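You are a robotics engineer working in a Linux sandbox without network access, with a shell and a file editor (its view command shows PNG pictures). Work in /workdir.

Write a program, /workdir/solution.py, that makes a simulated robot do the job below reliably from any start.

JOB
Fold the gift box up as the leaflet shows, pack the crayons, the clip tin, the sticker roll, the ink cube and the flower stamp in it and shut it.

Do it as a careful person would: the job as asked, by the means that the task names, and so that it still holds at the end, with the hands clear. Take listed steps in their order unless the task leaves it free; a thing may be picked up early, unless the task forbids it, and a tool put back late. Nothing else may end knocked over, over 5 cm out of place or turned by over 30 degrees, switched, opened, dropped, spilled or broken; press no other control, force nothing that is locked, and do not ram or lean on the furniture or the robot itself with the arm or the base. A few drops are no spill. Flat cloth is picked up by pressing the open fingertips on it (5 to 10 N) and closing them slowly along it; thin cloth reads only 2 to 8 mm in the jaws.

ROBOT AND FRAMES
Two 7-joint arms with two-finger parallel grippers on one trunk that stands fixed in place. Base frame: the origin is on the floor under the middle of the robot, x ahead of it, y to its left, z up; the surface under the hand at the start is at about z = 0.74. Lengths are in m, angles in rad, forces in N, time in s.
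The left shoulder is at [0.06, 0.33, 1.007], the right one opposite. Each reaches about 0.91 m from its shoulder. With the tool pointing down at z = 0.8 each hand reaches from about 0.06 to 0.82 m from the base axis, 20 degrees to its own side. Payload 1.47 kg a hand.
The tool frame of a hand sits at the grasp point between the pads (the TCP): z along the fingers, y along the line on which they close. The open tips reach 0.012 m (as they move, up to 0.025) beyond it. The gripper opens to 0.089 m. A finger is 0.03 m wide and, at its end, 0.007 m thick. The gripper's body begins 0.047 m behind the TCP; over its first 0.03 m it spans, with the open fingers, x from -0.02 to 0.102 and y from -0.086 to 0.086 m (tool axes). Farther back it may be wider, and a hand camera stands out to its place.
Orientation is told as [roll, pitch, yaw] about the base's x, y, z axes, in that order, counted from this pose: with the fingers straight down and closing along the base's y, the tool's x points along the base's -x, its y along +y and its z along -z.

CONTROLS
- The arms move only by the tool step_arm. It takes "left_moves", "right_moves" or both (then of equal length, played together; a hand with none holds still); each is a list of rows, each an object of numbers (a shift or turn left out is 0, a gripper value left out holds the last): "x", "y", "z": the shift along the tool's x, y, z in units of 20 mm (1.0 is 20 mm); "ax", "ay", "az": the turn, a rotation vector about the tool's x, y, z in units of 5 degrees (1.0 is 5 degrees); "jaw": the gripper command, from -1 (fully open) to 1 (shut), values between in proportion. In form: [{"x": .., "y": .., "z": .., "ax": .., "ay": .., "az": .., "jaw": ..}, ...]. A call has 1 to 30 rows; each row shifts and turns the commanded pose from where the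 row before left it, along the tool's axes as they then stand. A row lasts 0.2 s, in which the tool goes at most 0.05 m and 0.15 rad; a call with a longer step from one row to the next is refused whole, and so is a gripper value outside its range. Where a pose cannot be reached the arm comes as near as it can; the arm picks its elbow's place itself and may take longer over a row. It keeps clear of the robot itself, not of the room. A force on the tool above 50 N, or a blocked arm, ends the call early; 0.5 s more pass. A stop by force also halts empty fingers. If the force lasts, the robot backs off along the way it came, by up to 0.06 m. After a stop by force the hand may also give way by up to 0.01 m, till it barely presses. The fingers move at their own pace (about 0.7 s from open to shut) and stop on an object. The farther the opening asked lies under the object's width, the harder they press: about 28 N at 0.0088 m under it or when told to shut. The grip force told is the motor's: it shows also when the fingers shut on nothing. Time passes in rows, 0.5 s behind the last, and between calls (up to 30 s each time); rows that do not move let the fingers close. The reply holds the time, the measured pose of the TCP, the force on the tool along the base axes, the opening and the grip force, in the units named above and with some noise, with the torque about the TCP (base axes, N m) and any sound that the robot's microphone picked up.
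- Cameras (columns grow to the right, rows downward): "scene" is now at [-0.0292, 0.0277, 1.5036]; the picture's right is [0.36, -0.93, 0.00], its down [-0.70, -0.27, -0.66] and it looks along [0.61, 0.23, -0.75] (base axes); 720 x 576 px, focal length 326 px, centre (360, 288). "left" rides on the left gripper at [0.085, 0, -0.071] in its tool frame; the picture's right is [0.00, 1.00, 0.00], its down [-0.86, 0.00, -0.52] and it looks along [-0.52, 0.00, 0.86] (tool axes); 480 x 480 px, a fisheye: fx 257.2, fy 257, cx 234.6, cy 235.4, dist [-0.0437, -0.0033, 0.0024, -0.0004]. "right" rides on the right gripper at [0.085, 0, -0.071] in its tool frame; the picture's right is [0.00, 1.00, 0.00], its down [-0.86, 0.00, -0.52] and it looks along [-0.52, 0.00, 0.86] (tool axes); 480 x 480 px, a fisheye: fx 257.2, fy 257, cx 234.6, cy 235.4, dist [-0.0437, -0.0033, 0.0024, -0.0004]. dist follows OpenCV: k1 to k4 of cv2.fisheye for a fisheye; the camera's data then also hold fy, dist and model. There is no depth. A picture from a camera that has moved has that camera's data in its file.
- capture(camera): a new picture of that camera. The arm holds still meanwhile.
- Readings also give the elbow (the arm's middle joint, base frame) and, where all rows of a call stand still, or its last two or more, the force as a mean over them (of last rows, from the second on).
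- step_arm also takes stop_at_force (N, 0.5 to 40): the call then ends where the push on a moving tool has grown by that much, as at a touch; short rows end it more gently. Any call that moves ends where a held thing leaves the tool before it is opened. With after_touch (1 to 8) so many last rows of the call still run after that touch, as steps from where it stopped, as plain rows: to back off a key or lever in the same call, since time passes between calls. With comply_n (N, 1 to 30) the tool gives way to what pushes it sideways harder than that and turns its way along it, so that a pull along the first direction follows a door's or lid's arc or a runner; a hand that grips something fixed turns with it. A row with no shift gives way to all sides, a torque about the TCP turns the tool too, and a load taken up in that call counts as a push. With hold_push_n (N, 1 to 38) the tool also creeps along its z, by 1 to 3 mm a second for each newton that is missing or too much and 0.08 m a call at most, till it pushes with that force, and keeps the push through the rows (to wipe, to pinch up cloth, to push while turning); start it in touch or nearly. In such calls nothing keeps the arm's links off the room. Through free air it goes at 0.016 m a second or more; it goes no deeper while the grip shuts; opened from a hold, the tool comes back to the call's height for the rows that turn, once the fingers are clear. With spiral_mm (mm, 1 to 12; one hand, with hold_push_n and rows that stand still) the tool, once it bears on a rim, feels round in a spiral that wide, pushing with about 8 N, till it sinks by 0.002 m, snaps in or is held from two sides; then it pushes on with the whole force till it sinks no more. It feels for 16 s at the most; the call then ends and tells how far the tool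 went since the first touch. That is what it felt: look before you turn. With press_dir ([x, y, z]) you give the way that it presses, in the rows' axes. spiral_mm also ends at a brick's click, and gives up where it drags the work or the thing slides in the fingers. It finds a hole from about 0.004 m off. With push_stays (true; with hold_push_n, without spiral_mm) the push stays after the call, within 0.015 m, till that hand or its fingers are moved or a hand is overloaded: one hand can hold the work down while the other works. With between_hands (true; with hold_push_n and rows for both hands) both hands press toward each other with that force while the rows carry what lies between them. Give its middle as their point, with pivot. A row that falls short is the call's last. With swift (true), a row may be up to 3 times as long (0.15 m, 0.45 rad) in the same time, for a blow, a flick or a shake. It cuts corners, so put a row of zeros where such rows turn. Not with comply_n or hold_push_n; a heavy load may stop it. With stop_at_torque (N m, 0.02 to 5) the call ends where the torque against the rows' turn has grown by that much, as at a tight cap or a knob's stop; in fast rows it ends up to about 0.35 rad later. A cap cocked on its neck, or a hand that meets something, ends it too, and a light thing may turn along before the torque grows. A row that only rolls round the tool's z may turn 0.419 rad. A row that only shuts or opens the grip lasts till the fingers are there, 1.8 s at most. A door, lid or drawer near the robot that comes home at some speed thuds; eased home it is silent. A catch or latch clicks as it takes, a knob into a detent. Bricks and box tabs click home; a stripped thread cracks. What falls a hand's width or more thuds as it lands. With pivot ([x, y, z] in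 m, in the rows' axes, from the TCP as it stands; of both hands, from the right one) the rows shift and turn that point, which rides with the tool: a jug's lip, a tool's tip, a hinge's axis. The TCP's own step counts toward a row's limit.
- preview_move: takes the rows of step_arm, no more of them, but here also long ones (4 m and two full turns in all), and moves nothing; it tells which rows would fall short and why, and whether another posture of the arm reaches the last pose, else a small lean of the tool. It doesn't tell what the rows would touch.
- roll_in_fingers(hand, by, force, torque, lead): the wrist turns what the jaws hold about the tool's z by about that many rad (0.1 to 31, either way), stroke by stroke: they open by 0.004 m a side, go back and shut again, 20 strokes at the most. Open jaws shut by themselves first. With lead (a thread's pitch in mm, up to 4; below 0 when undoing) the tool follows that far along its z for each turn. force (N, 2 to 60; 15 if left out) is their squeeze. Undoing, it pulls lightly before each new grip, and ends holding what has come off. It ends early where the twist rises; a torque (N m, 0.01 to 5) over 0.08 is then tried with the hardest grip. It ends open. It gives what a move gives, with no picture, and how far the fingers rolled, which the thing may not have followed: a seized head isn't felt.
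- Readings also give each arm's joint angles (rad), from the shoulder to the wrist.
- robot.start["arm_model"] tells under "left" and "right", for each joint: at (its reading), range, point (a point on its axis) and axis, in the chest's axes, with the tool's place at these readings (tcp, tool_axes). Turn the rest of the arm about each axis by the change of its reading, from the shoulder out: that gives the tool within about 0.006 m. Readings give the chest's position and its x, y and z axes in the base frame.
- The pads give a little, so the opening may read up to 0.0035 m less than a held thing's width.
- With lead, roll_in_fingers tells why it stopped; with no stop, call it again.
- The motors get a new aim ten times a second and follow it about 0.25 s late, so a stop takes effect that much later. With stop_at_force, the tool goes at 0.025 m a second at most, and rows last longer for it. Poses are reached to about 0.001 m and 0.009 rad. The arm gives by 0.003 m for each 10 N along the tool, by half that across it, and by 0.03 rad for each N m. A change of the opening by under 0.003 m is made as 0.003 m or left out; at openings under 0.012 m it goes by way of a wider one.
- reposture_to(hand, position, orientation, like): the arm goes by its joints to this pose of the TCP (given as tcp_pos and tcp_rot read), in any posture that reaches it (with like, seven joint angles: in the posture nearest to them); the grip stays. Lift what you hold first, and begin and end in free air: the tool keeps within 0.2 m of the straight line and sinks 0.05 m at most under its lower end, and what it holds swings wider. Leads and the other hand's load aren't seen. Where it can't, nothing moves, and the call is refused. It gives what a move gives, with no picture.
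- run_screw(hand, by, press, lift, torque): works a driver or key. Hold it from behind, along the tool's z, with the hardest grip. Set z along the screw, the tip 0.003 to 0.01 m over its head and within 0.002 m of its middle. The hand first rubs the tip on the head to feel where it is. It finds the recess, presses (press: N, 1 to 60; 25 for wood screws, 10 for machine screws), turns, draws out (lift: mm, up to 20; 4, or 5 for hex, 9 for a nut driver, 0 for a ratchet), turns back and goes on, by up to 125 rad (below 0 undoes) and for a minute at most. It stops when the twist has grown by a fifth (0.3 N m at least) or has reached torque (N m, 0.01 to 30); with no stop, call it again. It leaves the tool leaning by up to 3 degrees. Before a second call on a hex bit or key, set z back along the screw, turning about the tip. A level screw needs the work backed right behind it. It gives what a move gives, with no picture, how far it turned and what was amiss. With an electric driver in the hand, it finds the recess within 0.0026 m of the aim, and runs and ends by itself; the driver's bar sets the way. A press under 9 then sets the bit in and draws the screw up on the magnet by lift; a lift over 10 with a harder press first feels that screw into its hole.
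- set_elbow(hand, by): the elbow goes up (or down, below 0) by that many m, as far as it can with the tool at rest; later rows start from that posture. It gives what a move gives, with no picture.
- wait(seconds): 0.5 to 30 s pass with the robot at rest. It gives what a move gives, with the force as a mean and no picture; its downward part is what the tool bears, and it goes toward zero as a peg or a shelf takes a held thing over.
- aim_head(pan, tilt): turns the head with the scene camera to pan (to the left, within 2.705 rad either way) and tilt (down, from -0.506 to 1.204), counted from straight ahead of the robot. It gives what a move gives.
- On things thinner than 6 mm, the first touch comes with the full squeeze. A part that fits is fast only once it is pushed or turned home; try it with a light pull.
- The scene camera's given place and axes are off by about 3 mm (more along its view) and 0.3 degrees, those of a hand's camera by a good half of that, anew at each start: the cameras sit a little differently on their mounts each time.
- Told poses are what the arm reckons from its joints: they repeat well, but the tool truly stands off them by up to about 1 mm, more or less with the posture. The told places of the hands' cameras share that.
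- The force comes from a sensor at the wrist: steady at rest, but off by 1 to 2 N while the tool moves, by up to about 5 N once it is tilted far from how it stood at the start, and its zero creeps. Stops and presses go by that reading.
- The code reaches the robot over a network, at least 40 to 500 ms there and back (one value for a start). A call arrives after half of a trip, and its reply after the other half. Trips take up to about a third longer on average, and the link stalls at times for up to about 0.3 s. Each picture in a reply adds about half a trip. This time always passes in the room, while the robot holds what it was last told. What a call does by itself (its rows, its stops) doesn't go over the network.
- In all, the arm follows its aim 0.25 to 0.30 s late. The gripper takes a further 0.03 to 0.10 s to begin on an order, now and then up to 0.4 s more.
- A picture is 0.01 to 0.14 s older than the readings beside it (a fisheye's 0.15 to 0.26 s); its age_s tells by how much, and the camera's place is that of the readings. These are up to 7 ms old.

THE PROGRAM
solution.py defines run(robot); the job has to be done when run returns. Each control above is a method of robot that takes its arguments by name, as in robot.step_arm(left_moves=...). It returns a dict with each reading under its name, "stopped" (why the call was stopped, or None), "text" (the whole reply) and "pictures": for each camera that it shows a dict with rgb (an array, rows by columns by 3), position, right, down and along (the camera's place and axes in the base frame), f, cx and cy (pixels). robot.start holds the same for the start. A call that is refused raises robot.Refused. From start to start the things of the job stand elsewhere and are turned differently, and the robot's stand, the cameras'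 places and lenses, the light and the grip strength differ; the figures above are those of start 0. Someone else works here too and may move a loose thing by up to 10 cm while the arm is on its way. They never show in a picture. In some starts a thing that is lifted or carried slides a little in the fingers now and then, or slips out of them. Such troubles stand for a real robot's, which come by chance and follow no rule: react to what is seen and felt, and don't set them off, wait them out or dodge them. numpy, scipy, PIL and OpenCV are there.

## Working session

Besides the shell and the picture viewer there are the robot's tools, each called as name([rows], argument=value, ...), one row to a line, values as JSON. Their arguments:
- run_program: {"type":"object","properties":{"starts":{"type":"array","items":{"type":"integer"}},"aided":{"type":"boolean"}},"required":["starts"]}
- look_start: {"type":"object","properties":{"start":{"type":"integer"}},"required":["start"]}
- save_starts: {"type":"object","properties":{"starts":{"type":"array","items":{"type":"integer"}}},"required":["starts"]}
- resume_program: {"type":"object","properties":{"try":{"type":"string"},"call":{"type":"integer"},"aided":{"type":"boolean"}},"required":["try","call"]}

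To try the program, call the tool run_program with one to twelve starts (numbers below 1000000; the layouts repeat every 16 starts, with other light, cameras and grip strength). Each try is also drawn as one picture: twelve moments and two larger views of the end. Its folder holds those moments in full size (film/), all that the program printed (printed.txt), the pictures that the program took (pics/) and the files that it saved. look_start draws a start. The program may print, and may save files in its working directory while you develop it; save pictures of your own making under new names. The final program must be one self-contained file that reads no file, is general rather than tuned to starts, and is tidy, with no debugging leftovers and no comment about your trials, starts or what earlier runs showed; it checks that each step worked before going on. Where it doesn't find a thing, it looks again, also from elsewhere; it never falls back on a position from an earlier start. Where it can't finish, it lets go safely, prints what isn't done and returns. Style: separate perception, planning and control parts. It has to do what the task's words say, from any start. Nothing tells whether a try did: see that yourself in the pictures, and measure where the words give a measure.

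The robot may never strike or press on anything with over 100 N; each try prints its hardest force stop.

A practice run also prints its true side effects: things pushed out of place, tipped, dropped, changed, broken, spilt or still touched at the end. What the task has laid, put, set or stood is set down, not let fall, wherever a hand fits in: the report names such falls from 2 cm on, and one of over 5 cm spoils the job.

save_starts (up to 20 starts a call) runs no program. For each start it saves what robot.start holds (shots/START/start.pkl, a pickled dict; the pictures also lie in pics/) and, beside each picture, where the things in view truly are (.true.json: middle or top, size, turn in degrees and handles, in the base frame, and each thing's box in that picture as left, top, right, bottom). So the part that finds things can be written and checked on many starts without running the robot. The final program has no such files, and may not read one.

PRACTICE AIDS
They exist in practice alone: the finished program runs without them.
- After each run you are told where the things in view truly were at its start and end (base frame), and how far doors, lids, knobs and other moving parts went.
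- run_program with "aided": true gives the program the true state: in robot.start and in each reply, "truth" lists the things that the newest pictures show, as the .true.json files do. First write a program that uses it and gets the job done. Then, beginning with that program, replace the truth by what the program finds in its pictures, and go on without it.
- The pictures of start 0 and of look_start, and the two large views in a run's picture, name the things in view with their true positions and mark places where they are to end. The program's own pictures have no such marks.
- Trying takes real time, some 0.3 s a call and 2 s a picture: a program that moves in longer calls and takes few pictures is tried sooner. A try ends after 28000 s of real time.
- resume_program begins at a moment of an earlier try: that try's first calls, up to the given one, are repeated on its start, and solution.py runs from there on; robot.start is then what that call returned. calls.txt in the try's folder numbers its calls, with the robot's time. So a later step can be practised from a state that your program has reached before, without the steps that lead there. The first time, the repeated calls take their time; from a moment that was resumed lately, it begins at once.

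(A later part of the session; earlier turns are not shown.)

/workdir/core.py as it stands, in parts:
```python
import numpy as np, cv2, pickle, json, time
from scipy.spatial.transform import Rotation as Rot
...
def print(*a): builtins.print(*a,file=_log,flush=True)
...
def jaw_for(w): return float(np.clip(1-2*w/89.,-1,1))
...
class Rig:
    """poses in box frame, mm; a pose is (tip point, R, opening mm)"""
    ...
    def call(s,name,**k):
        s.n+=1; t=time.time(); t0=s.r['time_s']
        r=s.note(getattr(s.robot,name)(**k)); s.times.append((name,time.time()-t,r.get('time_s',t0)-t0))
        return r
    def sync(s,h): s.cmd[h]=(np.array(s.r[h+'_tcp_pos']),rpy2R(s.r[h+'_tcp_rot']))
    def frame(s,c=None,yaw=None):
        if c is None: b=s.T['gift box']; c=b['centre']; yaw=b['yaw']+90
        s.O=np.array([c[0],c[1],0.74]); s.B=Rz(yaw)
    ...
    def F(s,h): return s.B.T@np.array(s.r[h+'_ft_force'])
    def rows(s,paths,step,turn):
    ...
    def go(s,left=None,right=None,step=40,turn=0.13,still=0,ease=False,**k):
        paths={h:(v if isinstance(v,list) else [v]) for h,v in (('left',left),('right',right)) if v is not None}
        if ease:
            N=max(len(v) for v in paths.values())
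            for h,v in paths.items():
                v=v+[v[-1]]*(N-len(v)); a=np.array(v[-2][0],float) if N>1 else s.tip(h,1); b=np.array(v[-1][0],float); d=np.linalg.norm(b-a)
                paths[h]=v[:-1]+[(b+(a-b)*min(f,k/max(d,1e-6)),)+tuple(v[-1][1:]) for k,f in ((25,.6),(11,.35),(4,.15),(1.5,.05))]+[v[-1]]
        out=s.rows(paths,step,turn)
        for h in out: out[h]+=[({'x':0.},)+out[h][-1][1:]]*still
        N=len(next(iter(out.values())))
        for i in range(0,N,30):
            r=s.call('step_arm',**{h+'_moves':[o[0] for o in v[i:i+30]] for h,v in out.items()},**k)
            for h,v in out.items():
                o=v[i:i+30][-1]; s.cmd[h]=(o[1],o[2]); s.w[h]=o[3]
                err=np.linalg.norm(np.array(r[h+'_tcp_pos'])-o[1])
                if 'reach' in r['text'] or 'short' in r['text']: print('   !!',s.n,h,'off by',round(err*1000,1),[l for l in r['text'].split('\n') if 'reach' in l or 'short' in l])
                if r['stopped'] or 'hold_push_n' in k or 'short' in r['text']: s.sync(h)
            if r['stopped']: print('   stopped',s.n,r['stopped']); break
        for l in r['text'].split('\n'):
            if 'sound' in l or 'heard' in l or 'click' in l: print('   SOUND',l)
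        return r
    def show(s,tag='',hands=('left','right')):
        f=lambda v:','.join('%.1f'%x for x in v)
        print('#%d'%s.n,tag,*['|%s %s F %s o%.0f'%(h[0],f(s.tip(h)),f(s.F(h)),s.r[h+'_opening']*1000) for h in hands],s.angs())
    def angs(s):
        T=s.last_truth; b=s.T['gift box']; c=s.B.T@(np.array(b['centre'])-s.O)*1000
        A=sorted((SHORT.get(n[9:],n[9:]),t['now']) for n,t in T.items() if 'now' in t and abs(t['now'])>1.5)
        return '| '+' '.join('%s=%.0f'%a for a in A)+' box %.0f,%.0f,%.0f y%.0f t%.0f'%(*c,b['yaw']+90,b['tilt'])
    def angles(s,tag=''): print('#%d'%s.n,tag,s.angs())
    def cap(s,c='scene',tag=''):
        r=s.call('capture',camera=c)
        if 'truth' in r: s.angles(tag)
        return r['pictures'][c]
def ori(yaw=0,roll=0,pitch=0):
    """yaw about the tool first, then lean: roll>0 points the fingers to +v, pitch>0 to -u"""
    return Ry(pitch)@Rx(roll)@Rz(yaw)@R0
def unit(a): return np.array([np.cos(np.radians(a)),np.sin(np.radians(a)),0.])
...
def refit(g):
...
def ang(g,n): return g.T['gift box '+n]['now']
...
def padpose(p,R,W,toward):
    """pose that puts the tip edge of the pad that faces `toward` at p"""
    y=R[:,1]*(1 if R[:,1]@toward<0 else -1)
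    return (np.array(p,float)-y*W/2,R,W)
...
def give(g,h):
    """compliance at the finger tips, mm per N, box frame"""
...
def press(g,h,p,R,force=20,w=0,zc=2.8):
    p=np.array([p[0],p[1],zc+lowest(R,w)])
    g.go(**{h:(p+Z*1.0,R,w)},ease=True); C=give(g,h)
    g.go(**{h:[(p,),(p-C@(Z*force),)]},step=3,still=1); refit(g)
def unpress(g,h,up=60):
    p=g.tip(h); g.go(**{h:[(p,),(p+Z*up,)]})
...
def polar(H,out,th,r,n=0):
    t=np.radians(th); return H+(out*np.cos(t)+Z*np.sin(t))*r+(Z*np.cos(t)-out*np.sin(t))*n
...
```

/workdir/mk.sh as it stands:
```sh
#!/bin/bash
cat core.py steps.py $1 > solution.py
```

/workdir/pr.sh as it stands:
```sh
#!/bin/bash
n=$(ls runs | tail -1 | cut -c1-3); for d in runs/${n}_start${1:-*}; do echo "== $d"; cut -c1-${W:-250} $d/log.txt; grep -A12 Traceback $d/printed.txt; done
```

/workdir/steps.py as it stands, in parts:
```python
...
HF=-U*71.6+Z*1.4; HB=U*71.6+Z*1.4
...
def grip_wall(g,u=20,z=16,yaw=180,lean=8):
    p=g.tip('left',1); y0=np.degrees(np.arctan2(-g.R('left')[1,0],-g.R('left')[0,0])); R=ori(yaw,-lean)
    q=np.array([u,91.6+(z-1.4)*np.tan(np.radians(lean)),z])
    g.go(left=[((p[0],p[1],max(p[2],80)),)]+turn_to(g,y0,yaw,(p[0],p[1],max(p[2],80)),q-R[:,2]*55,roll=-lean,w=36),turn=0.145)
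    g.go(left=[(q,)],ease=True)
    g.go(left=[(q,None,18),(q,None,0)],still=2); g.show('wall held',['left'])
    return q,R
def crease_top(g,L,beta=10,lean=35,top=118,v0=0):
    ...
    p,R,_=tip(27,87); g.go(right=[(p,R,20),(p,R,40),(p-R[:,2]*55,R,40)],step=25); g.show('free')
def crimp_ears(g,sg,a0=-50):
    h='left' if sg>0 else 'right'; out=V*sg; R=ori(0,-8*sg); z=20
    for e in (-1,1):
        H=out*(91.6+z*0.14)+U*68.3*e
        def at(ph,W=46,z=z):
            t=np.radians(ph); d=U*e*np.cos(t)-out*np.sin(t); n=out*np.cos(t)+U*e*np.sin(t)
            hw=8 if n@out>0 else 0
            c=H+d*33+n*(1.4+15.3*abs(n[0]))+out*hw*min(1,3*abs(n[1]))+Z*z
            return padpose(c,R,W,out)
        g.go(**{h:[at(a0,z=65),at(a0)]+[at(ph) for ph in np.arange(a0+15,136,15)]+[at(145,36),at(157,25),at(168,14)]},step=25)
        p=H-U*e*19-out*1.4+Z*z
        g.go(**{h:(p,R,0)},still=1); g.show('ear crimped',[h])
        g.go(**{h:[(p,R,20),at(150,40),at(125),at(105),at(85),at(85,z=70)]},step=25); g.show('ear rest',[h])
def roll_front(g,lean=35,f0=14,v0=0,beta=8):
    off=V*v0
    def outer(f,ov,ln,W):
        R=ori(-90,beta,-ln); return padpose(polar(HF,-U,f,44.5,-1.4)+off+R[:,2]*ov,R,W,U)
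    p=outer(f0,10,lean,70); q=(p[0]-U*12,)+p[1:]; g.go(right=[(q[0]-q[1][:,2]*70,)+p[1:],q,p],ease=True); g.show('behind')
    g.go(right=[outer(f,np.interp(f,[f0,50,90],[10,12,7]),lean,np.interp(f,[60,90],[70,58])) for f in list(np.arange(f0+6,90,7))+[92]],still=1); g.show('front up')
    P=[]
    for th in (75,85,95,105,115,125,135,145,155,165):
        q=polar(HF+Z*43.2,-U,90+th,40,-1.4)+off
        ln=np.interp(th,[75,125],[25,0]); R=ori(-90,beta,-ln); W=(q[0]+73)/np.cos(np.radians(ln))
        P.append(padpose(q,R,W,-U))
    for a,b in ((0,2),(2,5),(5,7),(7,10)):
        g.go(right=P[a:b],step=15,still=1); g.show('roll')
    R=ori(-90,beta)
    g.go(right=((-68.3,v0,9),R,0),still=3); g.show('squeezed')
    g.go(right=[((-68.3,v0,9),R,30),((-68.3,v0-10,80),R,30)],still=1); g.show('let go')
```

```bash
cd /workdir; grep -h "S[LR]=15[5-9]" runs/*/log.txt runs/*/printed.txt | head -3 | cut -c1-220; python3 - <<'EOF'
s=open('core.py').read()
i=s.index('        out=s.rows(paths,step,turn)'); j=s.index("        for l in r['text'].split('\\n'):\n            if 'sound'")
s=s[:i]+'''        out=s.rows(paths,step,turn)
        todo={h:[o[1:] for o in v]+[v[-1][1:]]*still for h,v in out.items()}
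        while len(next(iter(todo.values()))):
            moves={}
            for h,v in todo.items():
                (pc,Rc),wc=s.cmd[h],s.w[h]; moves[h]=[]
                for p,R,w in v[:30]:
                    row=dict(zip(('x','y','z','ax','ay','az'),map(float,np.r_[Rc.T@(p-pc)/0.02,np.degrees(Rot.from_matrix(Rc.T@R).as_rotvec())/5].round(6))))
                    if w!=wc: row['jaw']=jaw_for(w)
                    moves[h].append(row); pc,Rc,wc=p,R,w
            r=s.call('step_arm',**{h+'_moves':v for h,v in moves.items()},**k); done=len(moves[h])
            before=dict(s.cmd)
            if r['stopped']:
                print('   stopped',s.n,r['stopped']); m=re.search(r'row (\\d+)',r['stopped']); done=int(m.group(1)) if m else done
            for h,v in todo.items():
                o=v[done-1]; s.cmd[h]=o[:2]; s.w[h]=o[2]
                err=np.linalg.norm(np.array(r[h+'_tcp_pos'])-o[0])
                if 'reach' in r['text'] or 'short' in r['text']: print('   !!',s.n,h,'off by',round(err*1000,1),[l for l in r['text'].split('\\n') if 'reach' in l or 'short' in l])
                if 'hold_push_n' in k or 'short' in r['text']: s.sync(h)
            if r['stopped']:
                for h in before: s.sync(h)
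                if 'left the tool' not in r['stopped']: break
                todo={h:v[done-1:] for h,v in todo.items()}; n=len(next(iter(todo.values())))
                for h in before:
                    if h not in todo and 'hold_push_n' not in k: todo[h]=[before[h]+(s.w[h],)]*n
                for h in todo: s.w[h]=-1
            else: todo={h:v[done:] for h,v in todo.items()}
'''+s[j:]
s=s.replace('import numpy as np,','import re, numpy as np,')
open('core.py','w').write(s)
s=open('steps.py').read()
k=s.index('def roll_front')
s=s[:k]+'''def wall_pose(lean,u=20,z=16,yaw=180): return (np.array([u,91.6+(z-1.4)*np.tan(np.radians(lean)),z]),ori(yaw,-lean))
def roll_front(g,lean=42,f0=14,v0=0,beta=8,shift=5):
    off=V*v0+U*shift
    def outer(f,ov,ln,W):
        R=ori(-90,beta,-ln); return padpose(polar(HF,-U,f,44.5,-1.4)+V*v0+U*shift*min(1,(f-f0)/30)+R[:,2]*ov,R,W,U)
    p=outer(f0,10,lean,70); q=(p[0]-U*12,)+p[1:]; g.go(right=[(q[0]-q[1][:,2]*70,)+p[1:],q,p],ease=True); g.show('behind')
    fs=list(np.arange(f0+6,86,7))+[86]
    g.go(right=[outer(f,np.interp(f,[f0,50,90],[10,12,7]),lean,np.interp(f,[60,86],[70,54])) for f in fs],left=[wall_pose(np.interp(f,[60,86],[18,-1])) for f in fs],still=1); g.show('front up')
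    def both(th,d=38,zo=37):
        q=polar(HF+Z*43.2,-U,90+th,d,-1.4); o=np.array([-73,0,min(zo,q[2])]); e=q-o
        return padpose(q+off,ori(-90,beta,-np.degrees(np.arctan2(e[2],e[0]))),np.linalg.norm(e),-U)
    for ths in ((65,72,80,86),(93,),(100,),(110,120),(130,140),(150,160,168)):
        g.go(right=[both(t) for t in ths],step=15,still=1); g.show('roll')
        if g.F('right')[2]>15: return
    R=ori(-90,beta)
    g.go(right=((-68.3+2,v0,9),R,0),still=3); g.show('squeezed')
    g.go(right=[((-68.3,v0,9),R,30),((-68.3,v0-10,80),R,30)],still=1); g.show('let go')
'''
open('steps.py','w').write(s)
EOF
cat > e9.py <<'EOF'
def run(robot):
    g=Rig(robot); g.cap('scene'); g.frame(); refit(g)
    L=grip_wall(g,lean=18); g.cap('left')
    crease_top(g,L,top=126); g.cap('left'); g.cap('scene')
    roll_front(g,f0=round(ang(g,'front wall'))); g.cap('right'); g.cap('scene')
EOF
./mk.sh e9.py
```

```text
(no output)
```

resume_program(try="017_start13", call=49, aided=true)

```text
start 13: the program ran to its end; ended at 180 s after 24 calls; force stops 0; side effects: swap front is still touched; swap inner is still touched; swap left side is still touched; picture: runs/021_start13/film.png
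truly, at the start (base frame, m): gift box middle [0.464, 0.218, 0.741], turned -97.0 degrees; crayons middle [0.618, -0.143, 0.753], turned -122.0 degrees; gift box inside top [0.466, 0.218, 0.743], turned -97.0 degrees; clip tin middle [0.506, -0.033, 0.753], turned -108.0 degrees; sticker roll middle [0.53, -0.148, 0.753], turned -118.0 degrees; ink cube middle [0.464, -0.113, 0.753], turned -124.0 degrees; flower stamp middle [0.572, -0.068, 0.754], turned -110.0 degrees; gift box front wall middle [0.372, 0.229, 0.741], turned to -0.0 degrees (shut 90.0, open 0.0); gift box left side middle [0.477, 0.331, 0.741], turned to 0.0 degrees (shut 90.0, open 0.0); gift box wall top middle [0.347, 0.232, 0.741], turned to -0.0 degrees (shut 90.0, open 0.0); gift box back wall middle [0.557, 0.208, 0.741], turned to -0.0 degrees (shut 90.0, open 0.0); gift box inner wall middle [0.323, 0.234, 0.741], turned to 0.0 degrees (shut 90.0, open 0.0); gift box left front ear middle [0.382, 0.341, 0.741], turned to -0.0 degrees (shut 90.0, open 0.0); gift box right side middle [0.451, 0.106, 0.741], turned to 0.0 degrees (shut 90.0, open 0.0); gift box left back ear middle [0.569, 0.32, 0.741], turned to 0.0 degrees (shut 90.0, open 0.0); gift box right front ear middle [0.357, 0.117, 0.741], turned to -0.0 degrees (shut 90.0, open 0.0)
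truly, at the end (base frame, m): gift box middle [0.431, 0.205, 0.741], turned -91.0 degrees; crayons middle [0.618, -0.143, 0.753], turned -122.0 degrees; gift box inside top [0.433, 0.205, 0.743], turned -91.0 degrees; clip tin middle [0.506, -0.033, 0.753], turned -108.0 degrees; sticker roll middle [0.53, -0.148, 0.753], turned -118.0 degrees; ink cube middle [0.464, -0.113, 0.753], turned -124.0 degrees; flower stamp middle [0.572, -0.068, 0.754], turned -110.0 degrees; gift box inner wall middle [0.383, 0.205, 0.788], turned to 69.6 degrees (shut 90.0, open 0.0); gift box wall top middle [0.361, 0.206, 0.788], turned to 27.0 degrees (shut 90.0, open 0.0); gift box left side middle [0.433, 0.296, 0.763], turned to 90.9 degrees (shut 90.0, open 0.0); gift box front wall middle [0.359, 0.206, 0.763], turned to 89.2 degrees (shut 90.0, open 0.0); gift box left back ear middle [0.51, 0.272, 0.763], turned to 68.3 degrees (shut 90.0, open 0.0); gift box right front ear middle [0.372, 0.135, 0.767], turned to 111.4 degrees (shut 90.0, open 0.0); gift box left front ear middle [0.364, 0.27, 0.763], turned to 89.6 degrees (shut 90.0, open 0.0); gift box right side middle [0.43, 0.109, 0.763], turned to 79.9 degrees (shut 90.0, open 0.0); gift box back wall middle [0.525, 0.203, 0.742], turned to 1.1 degrees (shut 90.0, open 0.0)
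truly, parts that move: gift box front wall turns from 90 (shut) to 0 (open) degrees: -0 at the start, -0 to 89.5 on the way, 89.2 at the end; gift box left side turns from 90 (shut) to 0 (open) degrees: 0 at the start, 0 to 92.1 on the way, 90.9 at the end; gift box wall top turns from 90 (shut) to 0 (open) degrees: -0 at the start, -0 to 66.3 on the way, 27 at the end; gift box back wall turns from 90 (shut) to 0 (open) degrees: -0 at the start, -0 to 11.4 on the way, 1.1 at the end; gift box inner wall turns from 90 (shut) to 0 (open) degrees: 0 at the start, -0.2 to 69.6 on the way, 69.6 at the end; gift box left front ear turns from 90 (shut) to 0 (open) degrees: -0 at the start, -0 to 89.6 on the way, 89.6 at the end; gift box right side turns from 90 (shut) to 0 (open) degrees: 0 at the start, 0 to 79.9 on the way, 79.9 at the end; gift box left back ear turns from 90 (shut) to 0 (open) degrees: 0 at the start, 0 to 68.5 on the way, 68.3 at the end
```

```bash
cd /workdir; ./pr.sh
```

```text
== runs/021_start13
#1  | SL=77 SR=76 eLB=68 eLF=68 eRB=69 box 429,204,1 y-2 t0
#4 wall held |l 21.0,96.7,15.9 F -0.2,-0.1,-0.3 o3 | SL=72 SR=76 eLB=68 eLF=68 eRB=69 box -0,0,2 y-2 t0
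#5  | SL=72 SR=76 eLB=68 eLF=68 eRB=69 box -0,0,2 y-2 t0
#6 pitched |l 25.6,97.1,26.5 F 0.6,-0.3,1.3 o3 |r -140.2,4.1,86.2 F 0.2,0.4,-0.7 o60 | B=11 SL=72 eLB=68 eLF=68 eRF=68 box 2,0,17 y-2 t12
#7 under |l 25.6,97.1,26.6 F 0.0,-0.1,1.5 o3 |r -119.4,4.7,41.6 F 0.4,0.4,-0.2 o60 | B=11 SL=72 eLB=68 eLF=68 eRF=68 box 2,0,17 y-2 t12
#8 raised |l 23.0,97.9,16.0 F 3.2,0.8,0.3 o3 |r -85.7,7.2,52.7 F -3.2,-0.3,-0.1 o40 | B=2 F=51 I=2 SL=72 SR=71 T=4 eLB=68 eLF=73 eRF=72 box 3,1,2 y-1 t0
#9 pinched |l 22.3,97.5,15.9 F 2.7,1.0,0.5 o3 |r -100.6,8.1,42.7 F -2.5,-0.5,0.6 o3 | B=2 F=54 SL=72 SR=70 T=2 eLB=68 eLF=74 eRF=73 box 2,0,2 y-1 t0
#10 down |l 23.4,97.7,16.0 F 3.8,1.2,-0.8 o3 |r -116.5,8.5,15.3 F -4.6,-0.1,5.6 o3 | B=2 F=10 I=46 SL=72 SR=70 T=34 eLB=68 eLF=68 eRF=68 box 3,1,2 y-1 t0
#11 creased |l 22.7,97.1,15.8 F 3.1,0.4,0.4 o3 |r -112.1,7.8,18.2 F -3.4,-1.5,5.8 o3 | B=2 F=12 I=48 SL=72 SR=70 T=66 eLB=68 eLF=68 eRF=68 box 3,0,1 y-1 t0
#12 back |l 22.8,97.4,16.0 F 3.9,0.5,0.3 o3 |r -110.9,7.5,27.8 F -3.1,0.3,2.4 o3 | B=2 F=25 I=23 SL=72 SR=69 T=39 eLB=68 eLF=68 eRF=68 box 3,0,2 y-1 t0
#13 free |l 21.0,96.7,15.8 F -0.1,0.4,0.4 o3 |r -113.7,-2.3,80.9 F -0.0,0.3,0.1 o40 | B=2 F=25 I=23 SL=72 T=32 eLB=68 eLF=68 eRF=68 box -0,0,2 y-2 t0
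#14  | B=2 F=25 I=23 SL=72 T=32 eLB=68 eLF=68 eRF=68 box -0,0,2 y-2 t0
#15  | B=2 F=25 I=23 SL=72 T=32 eLB=68 eLF=68 eRF=68 box -0,0,2 y-2 t0
#16 behind |l 21.2,96.8,15.8 F -0.1,-0.0,0.0 o3 |r -79.8,1.7,35.1 F 0.3,0.6,-0.2 o70 | B=2 F=25 I=23 SL=72 SR=69 T=32 eLB=68 eLF=68 eRF=68 box -0,0,2 y-2 t0
#17 front up |l 24.4,92.0,17.8 F 5.1,0.5,2.1 o3 |r -49.3,0.7,56.5 F -4.3,0.2,-0.2 o55 | F=84 I=23 SL=92 SR=68 T=30 eLB=68 eLF=89 eRF=92 box 6,-1,7 y0 t3
#18 roll |l 22.7,91.9,16.9 F 3.4,-0.5,1.9 o3 |r -49.5,-0.1,42.6 F -2.3,0.6,0.1 o49 | F=84 I=49 SL=91 SR=72 T=32 eLB=68 eLF=89 eRF=101 box 3,-1,3 y-1 t1
#19 roll |l 22.3,91.5,16.9 F 2.8,-0.6,2.6 o3 |r -49.1,-0.3,40.3 F -2.5,0.2,0.1 o48 | F=87 I=54 SL=91 SR=74 T=31 eLB=68 eLF=90 eRF=106 box 3,-1,3 y-1 t1
#20 roll |l 22.2,91.8,16.9 F 2.6,-0.0,2.6 o3 |r -49.6,-0.1,37.7 F -2.9,-0.1,0.3 o46 | F=88 I=63 SL=91 SR=77 T=29 eLB=68 eLF=90 eRF=109 box 2,-1,3 y-1 t1
#21 roll |l 22.2,92.6,16.7 F 3.3,1.6,1.2 o3 |r -49.3,0.7,34.8 F -2.4,-4.7,11.6 o46 | F=89 I=67 SL=91 SR=78 T=27 eLB=68 eLF=90 eRF=111 box 2,0,1 y-1 t0
#22 roll |l 22.2,92.7,16.7 F 3.5,2.1,0.6 o3 |r -48.8,1.2,33.0 F -1.0,-10.5,24.2 o46 | F=90 I=68 SL=91 SR=79 T=27 eLB=68 eLF=90 eRF=112 box 2,1,1 y-1 t0
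#23  | F=90 I=68 SL=91 SR=79 T=27 eLB=68 eLF=90 eRB=69 eRF=112 box 2,1,1 y-1 t0
#24  | F=89 I=69 SL=91 SR=80 T=27 eLB=68 eLF=90 eRF=112 box 2,1,1 y-1 t0
```

```bash
cd /workdir; cat > e10.py <<'EOF'
def over(g,sg,a0,forces,hold):
    h,o=('left','right')[::sg]; out=V*sg; H=out*91.6+Z*1.4; R=ori(0,-30*sg); Ro=ori(0,15*sg)
    g.go(**{h:(out*160+Z*80,R,0),o:(-out*40+Z*80,Ro,0)})
    press(g,o,-out*40,Ro,20)
    def at(th,r=38):
        if th<60:
            e=polar(H,out,th,42.9,-1.4); return e+out*4-Z*min(e[2]-3,11)
        return polar(H,out,th,min(r,33+max(0,th-100)/6),-1.4)+out*4-Z*2.3
    g.go(**{h:[(out*150+Z*45,),(at(a0-10)+out*8,)]},ease=True); C=give(g,h)
    g.go(**{h:[(at(th)-C@(out*(3 if th<60 else 0))+C@polar(0,out,th,0,2),) for th in np.arange(a0,136,7)]},still=1); g.show('over',[h])
    for th,f in forces:
        g.go(**{h:(at(th)+C@polar(0,out,th,0,f),)},step=4,still=2); g.show('over %d'%f,[h])
    if hold: g.call('wait',seconds=hold); g.show('held',[h])
    g.go(**{h:[(at(th),) for th in np.arange(150,80,-15)]+[(out*115+Z*33,),(out*125+Z*70,)]},step=12); g.show('rest',[h])
    unpress(g,o,80)
def run(robot):
    g=Rig(robot); g.cap('scene'); g.frame(); refit(g)
    over(g,-1,24,[(142,8),(147,16),(152,24),(157,32),(161,38),(164,42)],0)
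    over(g,1,47,[(142,8),(147,16)],25)
EOF
./mk.sh e10.py
```

```text
(no output)
```

resume_program(try="017_start13", call=21, aided=true)

```text
start 13: the program ran to its end; ended at 133 s after 24 calls; force stops 0; side effects: none; picture: runs/022_start13/film.png
truly, at the start (base frame, m): gift box middle [0.464, 0.218, 0.741], turned -97.0 degrees; crayons middle [0.618, -0.143, 0.753], turned -122.0 degrees; gift box inside top [0.466, 0.218, 0.743], turned -97.0 degrees; clip tin middle [0.506, -0.033, 0.753], turned -108.0 degrees; sticker roll middle [0.53, -0.148, 0.753], turned -118.0 degrees; ink cube middle [0.464, -0.113, 0.753], turned -124.0 degrees; flower stamp middle [0.572, -0.068, 0.754], turned -110.0 degrees; gift box front wall middle [0.372, 0.229, 0.741], turned to -0.0 degrees (shut 90.0, open 0.0); gift box left side middle [0.477, 0.331, 0.741], turned to 0.0 degrees (shut 90.0, open 0.0); gift box wall top middle [0.347, 0.232, 0.741], turned to -0.0 degrees (shut 90.0, open 0.0); gift box back wall middle [0.557, 0.208, 0.741], turned to -0.0 degrees (shut 90.0, open 0.0); gift box inner wall middle [0.323, 0.234, 0.741], turned to 0.0 degrees (shut 90.0, open 0.0); gift box left front ear middle [0.382, 0.341, 0.741], turned to -0.0 degrees (shut 90.0, open 0.0); gift box right side middle [0.451, 0.106, 0.741], turned to 0.0 degrees (shut 90.0, open 0.0); gift box left back ear middle [0.569, 0.32, 0.741], turned to 0.0 degrees (shut 90.0, open 0.0); gift box right front ear middle [0.357, 0.117, 0.741], turned to -0.0 degrees (shut 90.0, open 0.0)
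truly, at the end (base frame, m): gift box middle [0.429, 0.204, 0.741], turned -91.0 degrees; crayons middle [0.618, -0.143, 0.753], turned -122.0 degrees; gift box inside top [0.431, 0.204, 0.743], turned -91.0 degrees; clip tin middle [0.506, -0.033, 0.753], turned -108.0 degrees; sticker roll middle [0.53, -0.148, 0.753], turned -118.0 degrees; ink cube middle [0.464, -0.113, 0.753], turned -124.0 degrees; flower stamp middle [0.572, -0.068, 0.754], turned -110.0 degrees; gift box left side middle [0.432, 0.295, 0.763], turned to 90.1 degrees (shut 90.0, open 0.0); gift box right side middle [0.427, 0.114, 0.763], turned to 95.1 degrees (shut 90.0, open 0.0); gift box left back ear middle [0.522, 0.303, 0.763], turned to -24.3 degrees (shut 90.0, open 0.0); gift box left front ear middle [0.339, 0.308, 0.763], turned to -24.3 degrees (shut 90.0, open 0.0); gift box right back ear middle [0.513, 0.095, 0.764], turned to -43.3 degrees (shut 90.0, open 0.0); gift box right front ear middle [0.339, 0.098, 0.765], turned to -43.3 degrees (shut 90.0, open 0.0); gift box back wall middle [0.523, 0.201, 0.742], turned to 0.8 degrees (shut 90.0, open 0.0); gift box front wall middle [0.336, 0.206, 0.742], turned to 0.1 degrees (shut 90.0, open 0.0); gift box wall top middle [0.311, 0.206, 0.742], turned to -0.0 degrees (shut 90.0, open 0.0)
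truly, parts that move: gift box front wall turns from 90 (shut) to 0 (open) degrees: -0 at the start, -0 to 1.1 on the way, 0.1 at the end; gift box left side turns from 90 (shut) to 0 (open) degrees: 0 at the start, 0 to 150.8 on the way, 90.1 at the end; gift box wall top turns from 90 (shut) to 0 (open) degrees: -0 at the start, -0 to -0 on the way, -0 at the end; gift box back wall turns from 90 (shut) to 0 (open) degrees: -0 at the start, -0 to 16.5 on the way, 0.8 at the end; gift box inner wall turns from 90 (shut) to 0 (open) degrees: 0 at the start, 0 to 0 on the way, -0 at the end; gift box left front ear turns from 90 (shut) to 0 (open) degrees: -0 at the start, -46.3 to -0 on the way, -24.3 at the end; gift box right side turns from 90 (shut) to 0 (open) degrees: 0 at the start, -0.1 to 161.7 on the way, 95.1 at the end; gift box left back ear turns from 90 (shut) to 0 (open) degrees: 0 at the start, -46.2 to 0.1 on the way, -24.3 at the end
```

```bash
cd /workdir; ./pr.sh
```

```text
== runs/022_start13
#1  | SL=47 SR=24 box 430,204,1 y-2 t0
#6 over |r 0.5,-73.5,29.5 F 0.2,-3.1,0.6 o0 | SL=47 SR=127 box -0,-0,1 y-2 t0
#7 over 8 |r 0.6,-67.2,23.9 F 0.2,-6.2,5.3 o0 | SL=47 SR=140 eRB=-10 eRF=-10 box -0,-0,1 y-2 t0
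#8 over 16 |r 0.8,-64.5,20.9 F 0.9,-7.9,10.3 o0 | SL=47 SR=146 eRB=-25 eRF=-25 box -0,1,1 y-2 t0
#9 over 24 |r 0.7,-62.0,17.2 F 1.2,-7.3,12.8 o0 | SL=47 SR=153 eRB=-52 eRF=-52 box -0,1,1 y-2 t0
#10 over 32 |r 0.7,-60.2,13.7 F 1.9,-7.5,18.7 o0 | SL=47 SR=160 eRB=-77 eRF=-77 box -0,1,1 y-2 t0
#11 over 38 |r 0.5,-60.0,13.3 F -0.9,-11.6,28.7 o0 | SL=47 SR=161 eRB=-79 eRF=-79 box -0,1,1 y-2 t0
#12 over 42 |r 0.6,-59.8,13.1 F -1.1,-11.4,35.3 o0 | SL=47 SR=162 eRB=-79 eRF=-79 box -0,1,1 y-2 t0
#13 rest |r -0.1,-125.6,70.2 F 0.2,0.1,0.7 o0 | SL=47 SR=95 eRB=-43 eRF=-43 box -0,1,1 y-2 t0
#19 over |l 0.7,71.8,28.4 F 1.1,3.4,0.8 o0 | SL=131 SR=95 eRB=-43 eRF=-43 box -0,-0,1 y-2 t0
#20 over 8 |l 0.8,66.8,23.7 F 0.8,5.8,5.4 o0 | SL=140 SR=95 eLB=-12 eLF=-12 eRB=-43 eRF=-43 box -0,-0,1 y-2 t0
#21 over 16 |l 0.8,64.3,20.7 F 2.1,7.7,11.2 o0 | SL=147 SR=95 eLB=-28 eLF=-28 eRB=-43 eRF=-43 box -0,-0,1 y-2 t0
#22 held |l -0.0,62.2,18.6 F 3.5,4.2,7.0 o0 | SL=151 SR=95 eLB=-46 eLF=-46 eRB=-43 eRF=-43 box -0,-1,1 y-1 t0
#23 rest |l -0.5,125.7,70.4 F 0.2,-0.1,-0.4 o0 | SL=90 SR=95 eLB=-24 eLF=-24 eRB=-43 eRF=-43 box -0,-1,1 y-1 t0
```

```bash
cd /workdir; tail -1 runs/022_start13/calls.txt; python3 - <<'EOF'
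s=open('steps.py').read()
i=s.index('def crimp_ears'); j=s.index('def wall_pose')
s=s[:i]+'''def crimp_ears(g,sg,a0=-65,gaps=(17,13)):
    h='left' if sg>0 else 'right'; out=V*sg; R=ori(0,-5*sg); z=20
    for e,gap in zip((-1,1),gaps):
        H=out*91.6+U*68.3*e
        def at(ph,W=46,z=z):
            t=np.radians(ph); d=U*e*np.cos(t)-out*np.sin(t); n=out*np.cos(t)+U*e*np.sin(t)
            hw=8 if n@out>0 else 0
            c=H+d*np.interp(ph,[110,160],[33,38])+n*(1.4+15.3*abs(n[0]))+out*hw*min(1,3*abs(n[1]))+Z*z
            return padpose(c,R,W,out)
        def shut(W): return padpose(H-U*e*22+out*1.4+Z*z,R,W,-out)
        g.go(**{h:[at(a0,z=65),at(a0)]+[at(ph) for ph in np.arange(a0+15,116,15)]+[at(128,36),shut(27),shut(gap)]},step=25,still=2); g.show('ear crimped',[h])
        g.go(**{h:[shut(27),at(125),at(105),at(85),at(75),at(75,z=70)]},step=25); g.show('ear rest',[h])
'''+s[j:]
s=s.replace("np.interp(f,[60,86],[18,-1])","0")
open('steps.py','w').write(s)
EOF
cat > e9.py <<'EOF'
def run(robot):
    g=Rig(robot); g.cap('scene'); g.frame(); refit(g)
    g.go(left=((0,150,80),),right=((0,-45,80),ori(0,15))); press(g,'right',(0,-45),ori(0,15),20)
    crimp_ears(g,1); unpress(g,'right',80); g.go(right=((0,-130,80),)); refit(g)
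    L=grip_wall(g,lean=0); g.cap('left')
    crimp_ears(g,-1); g.cap('scene')
    crease_top(g,L,top=126); g.cap('left'); g.cap('scene')
    roll_front(g,f0=round(ang(g,'front wall'))); g.cap('right'); g.cap('scene')
EOF
./mk.sh e9.py
```

```text
45 132.3 s step_arm
```

resume_program(try="022_start13", call=45, aided=true)

```text
start 13: the program ran to its end; ended at 236 s after 41 calls; force stops 0; side effects: swap inner is still touched; swap left side is still touched; picture: runs/023_start13/film.png
truly, at the start (base frame, m): gift box middle [0.464, 0.218, 0.741], turned -97.0 degrees; crayons middle [0.618, -0.143, 0.753], turned -122.0 degrees; gift box inside top [0.466, 0.218, 0.743], turned -97.0 degrees; clip tin middle [0.506, -0.033, 0.753], turned -108.0 degrees; sticker roll middle [0.53, -0.148, 0.753], turned -118.0 degrees; ink cube middle [0.464, -0.113, 0.753], turned -124.0 degrees; flower stamp middle [0.572, -0.068, 0.754], turned -110.0 degrees; gift box front wall middle [0.372, 0.229, 0.741], turned to -0.0 degrees (shut 90.0, open 0.0); gift box left side middle [0.477, 0.331, 0.741], turned to 0.0 degrees (shut 90.0, open 0.0); gift box wall top middle [0.347, 0.232, 0.741], turned to -0.0 degrees (shut 90.0, open 0.0); gift box back wall middle [0.557, 0.208, 0.741], turned to -0.0 degrees (shut 90.0, open 0.0); gift box inner wall middle [0.323, 0.234, 0.741], turned to 0.0 degrees (shut 90.0, open 0.0); gift box left front ear middle [0.382, 0.341, 0.741], turned to -0.0 degrees (shut 90.0, open 0.0); gift box right side middle [0.451, 0.106, 0.741], turned to 0.0 degrees (shut 90.0, open 0.0); gift box left back ear middle [0.569, 0.32, 0.741], turned to 0.0 degrees (shut 90.0, open 0.0); gift box right front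 ear middle [0.357, 0.117, 0.741], turned to -0.0 degrees (shut 90.0, open 0.0)
truly, at the end (base frame, m): gift box middle [0.46, 0.2, 0.782], turned -90.0 degrees; crayons middle [0.618, -0.143, 0.753], turned -122.0 degrees; gift box inside top [0.462, 0.201, 0.784], turned -90.0 degrees; clip tin middle [0.506, -0.033, 0.753], turned -108.0 degrees; sticker roll middle [0.53, -0.148, 0.753], turned -118.0 degrees; ink cube middle [0.464, -0.113, 0.753], turned -124.0 degrees; flower stamp middle [0.572, -0.068, 0.754], turned -110.0 degrees; gift box left side middle [0.461, 0.284, 0.767], turned to 113.2 degrees (shut 90.0, open 0.0); gift box inner wall middle [0.353, 0.213, 0.813], turned to 3.1 degrees (shut 90.0, open 0.0); gift box wall top middle [0.347, 0.204, 0.791], turned to 96.0 degrees (shut 90.0, open 0.0); gift box front wall middle [0.367, 0.201, 0.786], turned to 4.4 degrees (shut 90.0, open 0.0); gift box right front ear middle [0.366, 0.125, 0.841], turned to -5.7 degrees (shut 90.0, open 0.0); gift box left back ear middle [0.552, 0.291, 0.765], turned to -19.6 degrees (shut 90.0, open 0.0); gift box left front ear middle [0.367, 0.294, 0.769], turned to -20.1 degrees (shut 90.0, open 0.0); gift box back wall middle [0.554, 0.2, 0.783], turned to 5.9 degrees (shut 90.0, open 0.0); gift box right side middle [0.461, 0.127, 0.838], turned to 95.3 degrees (shut 90.0, open 0.0)
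truly, parts that move: gift box front wall turns from 90 (shut) to 0 (open) degrees: -0 at the start, -2.3 to 4.4 on the way, 4.4 at the end; gift box left side turns from 90 (shut) to 0 (open) degrees: 0 at the start, 0 to 150.8 on the way, 113.2 at the end; gift box wall top turns from 90 (shut) to 0 (open) degrees: -0 at the start, -0.4 to 101.7 on the way, 96 at the end; gift box back wall turns from 90 (shut) to 0 (open) degrees: -0 at the start, -0.6 to 8.1 on the way, 5.9 at the end; gift box inner wall turns from 90 (shut) to 0 (open) degrees: 0 at the start, -6.5 to 16 on the way, 3.1 at the end; gift box left front ear turns from 90 (shut) to 0 (open) degrees: -0 at the start, -46.3 to 7.7 on the way, -20.1 at the end; gift box right side turns from 90 (shut) to 0 (open) degrees: 0 at the start, 0 to 161.7 on the way, 95.3 at the end; gift box left back ear turns from 90 (shut) to 0 (open) degrees: 0 at the start, -46.2 to 0 on the way, -19.6 at the end
```

```bash
cd /workdir; ./pr.sh
```

```text
== runs/023_start13
#1  | SL=90 SR=95 eLB=-24 eLF=-24 eRB=-43 eRF=-43 box 429,204,1 y-1 t0
#5 ear crimped |l -48.3,84.2,19.0 F -3.1,-0.5,0.0 o34 | B=2 SL=82 SR=95 eLF=8 eRB=-43 eRF=-43 box 16,-7,2 y-8 t0
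#6 ear rest |l -92.4,93.5,68.7 F 0.5,0.4,-0.2 o46 | B=2 SL=84 SR=95 eLF=3 eRB=-43 eRF=-43 box 15,-7,1 y-8 t0
#7 ear crimped |l 46.4,86.9,20.8 F -0.3,1.9,0.3 o12 | B=2 SL=119 SR=95 eLB=-17 eLF=-3 eRB=-43 eRF=-43 box 14,-7,1 y-8 t0
#8 ear rest |l 92.6,93.7,68.0 F 0.3,-0.2,-0.5 o46 | B=2 SL=90 SR=95 eLB=-18 eRB=-43 eRF=-43 box 14,-7,1 y-8 t0
#13 wall held |l 20.8,92.2,16.8 F 0.1,-0.1,0.2 o3 | B=2 SL=90 SR=95 eLB=-18 eLF=-2 eRB=-43 eRF=-43 box 1,-0,2 y-7 t0
#14  | SL=90 SR=95 eLB=-18 eLF=-2 eRB=-43 eRF=-43 box 1,-0,2 y-7 t0
#15 ear crimped |r -46.1,-81.7,24.8 F -1.5,2.0,5.3 o25 | B=2 SL=89 SR=111 eLB=-18 eLF=-2 eRF=3 box 5,-1,2 y-6 t0
#16 ear rest |r -92.2,-93.6,68.3 F 0.1,0.3,0.2 o46 | B=2 SL=90 SR=95 eLB=-18 eLF=-2 eRF=2 box 1,-0,2 y-8 t0
#17 ear crimped |r 46.0,-86.1,21.3 F -0.3,-0.7,1.6 o13 | SL=90 SR=132 eLB=-18 eLF=-2 eRB=-5 eRF=-2 box -0,1,2 y-8 t0
#18 ear rest |r 93.0,-93.0,68.0 F -0.3,0.1,0.0 o46 | SL=90 SR=96 eLB=-18 eLF=-2 eRB=-5 box 1,-0,2 y-7 t0
#19  | SL=90 SR=95 eLB=-18 eLF=-2 eRB=-5 box 1,-0,2 y-7 t0
#20 pitched |l 25.9,91.6,28.1 F -0.5,-1.2,3.8 o3 |r -140.5,4.4,87.3 F 0.3,0.5,0.0 o61 | B=6 SL=90 eLB=-18 eLF=-2 eRF=-4 box 3,-1,17 y-8 t10
#21 under |l 26.0,91.6,28.0 F -0.9,-0.6,4.0 o3 |r -119.3,4.8,41.5 F 0.4,0.3,0.0 o61 | B=6 SL=90 eLB=-18 eLF=-2 eRF=-4 box 3,-1,17 y-8 t10
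#22 raised |l 25.3,94.8,18.4 F 9.6,3.4,-0.8 o3 |r -93.2,7.7,51.9 F -8.3,-3.2,0.6 o41 | F=4 I=9 SL=100 SR=95 T=71 eLB=-18 eLF=-6 eRF=-6 box 8,4,20 y-6 t10
#23 pinched |l 29.5,94.8,21.4 F 14.4,3.6,2.8 o3 |r -115.3,8.1,36.8 F -14.0,-2.9,-0.1 o4 | F=4 I=-4 SL=96 SR=95 T=58 eLB=-18 eLF=-5 eRF=-5 box 10,3,17 y-7 t6
#24 down |l 23.0,95.3,16.5 F 4.8,5.6,-2.5 o3 |r -113.8,8.4,22.4 F -3.4,-10.8,18.5 o3 | I=11 SL=90 SR=95 T=79 eLB=-18 eLF=-3 eRF=-5 box 2,4,2 y-8 t0
#25 creased |l 20.7,95.7,16.0 F 5.2,6.2,-1.6 o3 |r -107.5,10.3,23.2 F -4.8,-6.2,13.1 o5 | I=16 SL=90 SR=95 T=102 eLB=-18 eLF=-3 eRF=-5 box -2,5,2 y-9 t0
#26 back |l 23.0,94.3,16.6 F 4.5,3.3,-1.2 o3 |r -113.5,6.1,26.7 F -3.9,-3.3,1.7 o3 | F=-2 I=5 SL=91 SR=95 T=84 eLB=-18 eLF=-3 eRF=-5 box 2,2,4 y-7 t2
#27 free |l 20.8,92.2,17.1 F 0.5,0.4,3.2 o3 |r -113.0,-2.4,81.3 F 0.4,0.1,0.2 o40 | B=2 I=4 SL=90 SR=95 T=55 eLB=-18 eLF=-3 eRF=-5 box 1,-0,4 y-7 t2
#28  | B=2 I=4 SL=90 SR=95 T=55 eLB=-18 eLF=-3 eRF=-5 box 1,-0,4 y-7 t2
#29  | B=2 I=4 SL=90 SR=95 T=55 eLB=-18 eLF=-3 eRF=-5 box 1,-0,4 y-7 t2
#30 behind |l 21.9,92.1,17.0 F 3.1,0.1,1.7 o3 |r -90.2,3.5,18.8 F -6.1,0.1,4.0 o72 | B=2 F=2 I=4 SL=90 SR=95 T=55 eLB=-18 eLF=-3 eRF=-5 box 3,0,4 y-7 t2
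#31 front up |l 31.7,97.4,22.3 F 19.8,6.9,2.6 o5 |r -64.6,0.6,52.1 F -19.0,-6.6,-2.1 o58 | B=7 F=3 SL=105 SR=95 T=43 eLB=-18 eLF=-4 eRF=-5 box 21,7,34 y-1 t15
#32 roll |l 31.9,99.0,21.7 F 21.0,9.3,0.4 o5 |r -67.2,-1.0,37.8 F -20.6,-8.2,0.5 o44 | B=8 F=3 SL=102 SR=95 T=67 eLB=-18 eLF=-4 eRF=-5 box 23,8,29 y0 t14
#33 roll |l 33.4,99.0,24.0 F 21.9,9.1,4.1 o5 |r -67.0,-2.7,34.1 F -22.0,-9.5,0.2 o44 | B=7 F=3 SL=97 SR=95 T=73 eLB=-19 eLF=-4 eRF=-5 box 23,6,23 y0 t11
#34 roll |l 34.1,99.0,25.3 F 21.9,8.9,6.8 o5 |r -67.5,-3.5,30.7 F -22.0,-9.3,0.2 o44 | B=7 F=3 SL=92 SR=95 T=79 eLB=-19 eLF=-4 eRF=-5 box 23,6,17 y-1 t10
#35 roll |l 34.4,100.1,22.9 F 22.9,10.5,0.0 o5 |r -69.2,-1.1,26.8 F -22.7,-9.5,7.8 o43 | B=7 F=3 SL=91 SR=97 T=88 eLB=-20 eLF=-4 eRF=-5 box 23,7,14 y-1 t9
#36 roll |l 32.5,100.0,21.2 F 21.2,10.5,-2.1 o5 |r -70.8,-0.6,17.6 F -20.6,-8.8,9.6 o44 | B=6 F=3 SL=90 SR=95 T=88 eLB=-20 eLF=-4 eRF=-5 box 23,7,10 y-2 t6
#37 roll |l 30.5,98.4,20.5 F 16.9,8.6,-1.1 o4 |r -73.5,-0.4,9.0 F -14.5,-6.2,7.9 o44 | B=2 F=3 SL=89 SR=95 T=88 eLB=-20 eLF=-3 eRF=-5 box 21,6,6 y-3 t2
#38 squeezed |l 33.1,96.2,21.4 F 20.8,5.6,-0.9 o4 |r -89.1,0.1,6.1 F -22.8,-5.2,4.2 o4 | F=3 I=-6 SL=89 SR=95 T=100 eLB=-20 eLF=-3 eRF=-5 box 25,3,7 y-4 t3
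#39 let go |l 22.7,91.7,18.0 F 6.1,-0.8,2.8 o6 |r -74.2,-10.3,76.3 F -6.1,1.3,-2.1 o31 | B=6 F=4 I=3 SL=113 SR=95 T=96 eLB=-20 eLF=-20 eRF=-6 box 18,6,42 y0 t24
#40  | B=6 F=4 I=3 Lid=2 SL=113 SR=95 T=96 eLB=-20 eLF=-20 eRF=-6 wL=3 box 18,6,42 y0 t24
#41  | B=6 F=4 I=3 SL=113 SR=95 T=96 eLB=-20 eLF=-20 eRF=-6 box 18,6,42 y0 t24
```

```bash
cd /workdir; python3 - <<'EOF'
s=open('steps.py').read()
i=s.index('def crimp_ears'); j=s.index('def wall_pose')
s=s[:i]+'''def crimp_ears(g,sg,a0=-65,gaps=(17,13),z=7):
    h='left' if sg>0 else 'right'; out=V*sg
    for e,gap in zip((-1,1),gaps):
        H=out*91.6+U*68.3*e
        def at(ph,W=None,z=z):
            t=np.radians(ph); d=U*e*np.cos(t)-out*np.sin(t); n=out*np.cos(t)+U*e*np.sin(t)
            W=np.interp(ph,[30,80],[0,44]) if W is None else W; R=ori(0,-sg*np.interp(ph,[20,70],[10,0]))
            c=H+d*np.interp(ph,[25,80,110,160],[46,33,33,38])+n*(1.4+15.3*abs(n[0]))+out*8*np.clip(3*n@out,0,1)+Z*(z+np.interp(ph,[20,70],[1.5,3]))
            return padpose(c,R,W,out)
        def shut(W): return padpose(H-U*e*22+out*1.4+Z*(z+4),ori(),W,-out)
        g.go(**{h:[at(a0,z=65),at(a0)]},ease=True)
        g.go(**{h:[at(ph) for ph in np.arange(a0+10,16,10)]},step=25); g.show('ear 15',[h])
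        g.go(**{h:[at(ph) for ph in np.arange(25,116,15)]+[at(128,36),shut(27),shut(gap)]},step=25,still=2); g.show('ear crimped',[h])
        g.go(**{h:[shut(27),at(125),at(105),at(85),at(75,44),at(75,44,z=70)]},step=25); g.show('ear rest',[h])
        if abs(ang(g,h+(' front' if e<0 else ' back')+' ear')-88)>15: raise RuntimeError('ear')
'''+s[j:]
s=s.replace("if g.F('right')[2]>15: return","if np.linalg.norm(g.F('right'))>15: return")
open('steps.py','w').write(s)
EOF
./mk.sh e9.py
```

```text
(no output)
```

resume_program(try="022_start13", call=45, aided=true)

```text
start 13: the program ran to its end; ended at 245 s after 47 calls; force stops 0; side effects: swap front is still touched; swap inner is still touched; swap left side is still touched; picture: runs/024_start13/film.png
truly, at the start (base frame, m): gift box middle [0.464, 0.218, 0.741], turned -97.0 degrees; crayons middle [0.618, -0.143, 0.753], turned -122.0 degrees; gift box inside top [0.466, 0.218, 0.743], turned -97.0 degrees; clip tin middle [0.506, -0.033, 0.753], turned -108.0 degrees; sticker roll middle [0.53, -0.148, 0.753], turned -118.0 degrees; ink cube middle [0.464, -0.113, 0.753], turned -124.0 degrees; flower stamp middle [0.572, -0.068, 0.754], turned -110.0 degrees; gift box front wall middle [0.372, 0.229, 0.741], turned to -0.0 degrees (shut 90.0, open 0.0); gift box left side middle [0.477, 0.331, 0.741], turned to 0.0 degrees (shut 90.0, open 0.0); gift box wall top middle [0.347, 0.232, 0.741], turned to -0.0 degrees (shut 90.0, open 0.0); gift box back wall middle [0.557, 0.208, 0.741], turned to -0.0 degrees (shut 90.0, open 0.0); gift box inner wall middle [0.323, 0.234, 0.741], turned to 0.0 degrees (shut 90.0, open 0.0); gift box left front ear middle [0.382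, 0.341, 0.741], turned to -0.0 degrees (shut 90.0, open 0.0); gift box right side middle [0.451, 0.106, 0.741], turned to 0.0 degrees (shut 90.0, open 0.0); gift box left back ear middle [0.569, 0.32, 0.741], turned to 0.0 degrees (shut 90.0, open 0.0); gift box right front ear middle [0.357, 0.117, 0.741], turned to -0.0 degrees (shut 90.0, open 0.0)
truly, at the end (base frame, m): gift box middle [0.431, 0.202, 0.742], turned -92.0 degrees; crayons middle [0.618, -0.143, 0.753], turned -122.0 degrees; gift box inside top [0.433, 0.202, 0.743], turned -92.0 degrees; clip tin middle [0.506, -0.033, 0.753], turned -108.0 degrees; sticker roll middle [0.53, -0.148, 0.753], turned -118.0 degrees; ink cube middle [0.464, -0.113, 0.753], turned -124.0 degrees; flower stamp middle [0.572, -0.068, 0.754], turned -110.0 degrees; gift box inner wall middle [0.385, 0.203, 0.787], turned to 8.3 degrees (shut 90.0, open 0.0); gift box wall top middle [0.361, 0.204, 0.785], turned to 80.9 degrees (shut 90.0, open 0.0); gift box left side middle [0.434, 0.293, 0.763], turned to 90.3 degrees (shut 90.0, open 0.0); gift box front wall middle [0.359, 0.204, 0.763], turned to 87.2 degrees (shut 90.0, open 0.0); gift box left back ear middle [0.502, 0.267, 0.763], turned to 88.9 degrees (shut 90.0, open 0.0); gift box right front ear middle [0.361, 0.139, 0.764], turned to 89.3 degrees (shut 90.0, open 0.0); gift box left front ear middle [0.365, 0.268, 0.763], turned to 89.4 degrees (shut 90.0, open 0.0); gift box right side middle [0.428, 0.11, 0.763], turned to 88.1 degrees (shut 90.0, open 0.0); gift box back wall middle [0.525, 0.199, 0.743], turned to 2.0 degrees (shut 90.0, open 0.0)
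truly, parts that move: gift box front wall turns from 90 (shut) to 0 (open) degrees: -0 at the start, -0.3 to 87.9 on the way, 87.2 at the end; gift box left side turns from 90 (shut) to 0 (open) degrees: 0 at the start, 0 to 92.1 on the way, 90.3 at the end; gift box wall top turns from 90 (shut) to 0 (open) degrees: -0 at the start, -0.1 to 92.3 on the way, 80.9 at the end; gift box back wall turns from 90 (shut) to 0 (open) degrees: -0 at the start, -0 to 11.7 on the way, 2 at the end; gift box inner wall turns from 90 (shut) to 0 (open) degrees: 0 at the start, -2.8 to 12 on the way, 8.3 at the end; gift box left front ear turns from 90 (shut) to 0 (open) degrees: -0 at the start, -24.3 to 157.5 on the way, 89.4 at the end; gift box right side turns from 90 (shut) to 0 (open) degrees: 0 at the start, 0 to 95.1 on the way, 88.1 at the end; gift box left back ear turns from 90 (shut) to 0 (open) degrees: 0 at the start, -24.3 to 168.6 on the way, 88.9 at the end
```

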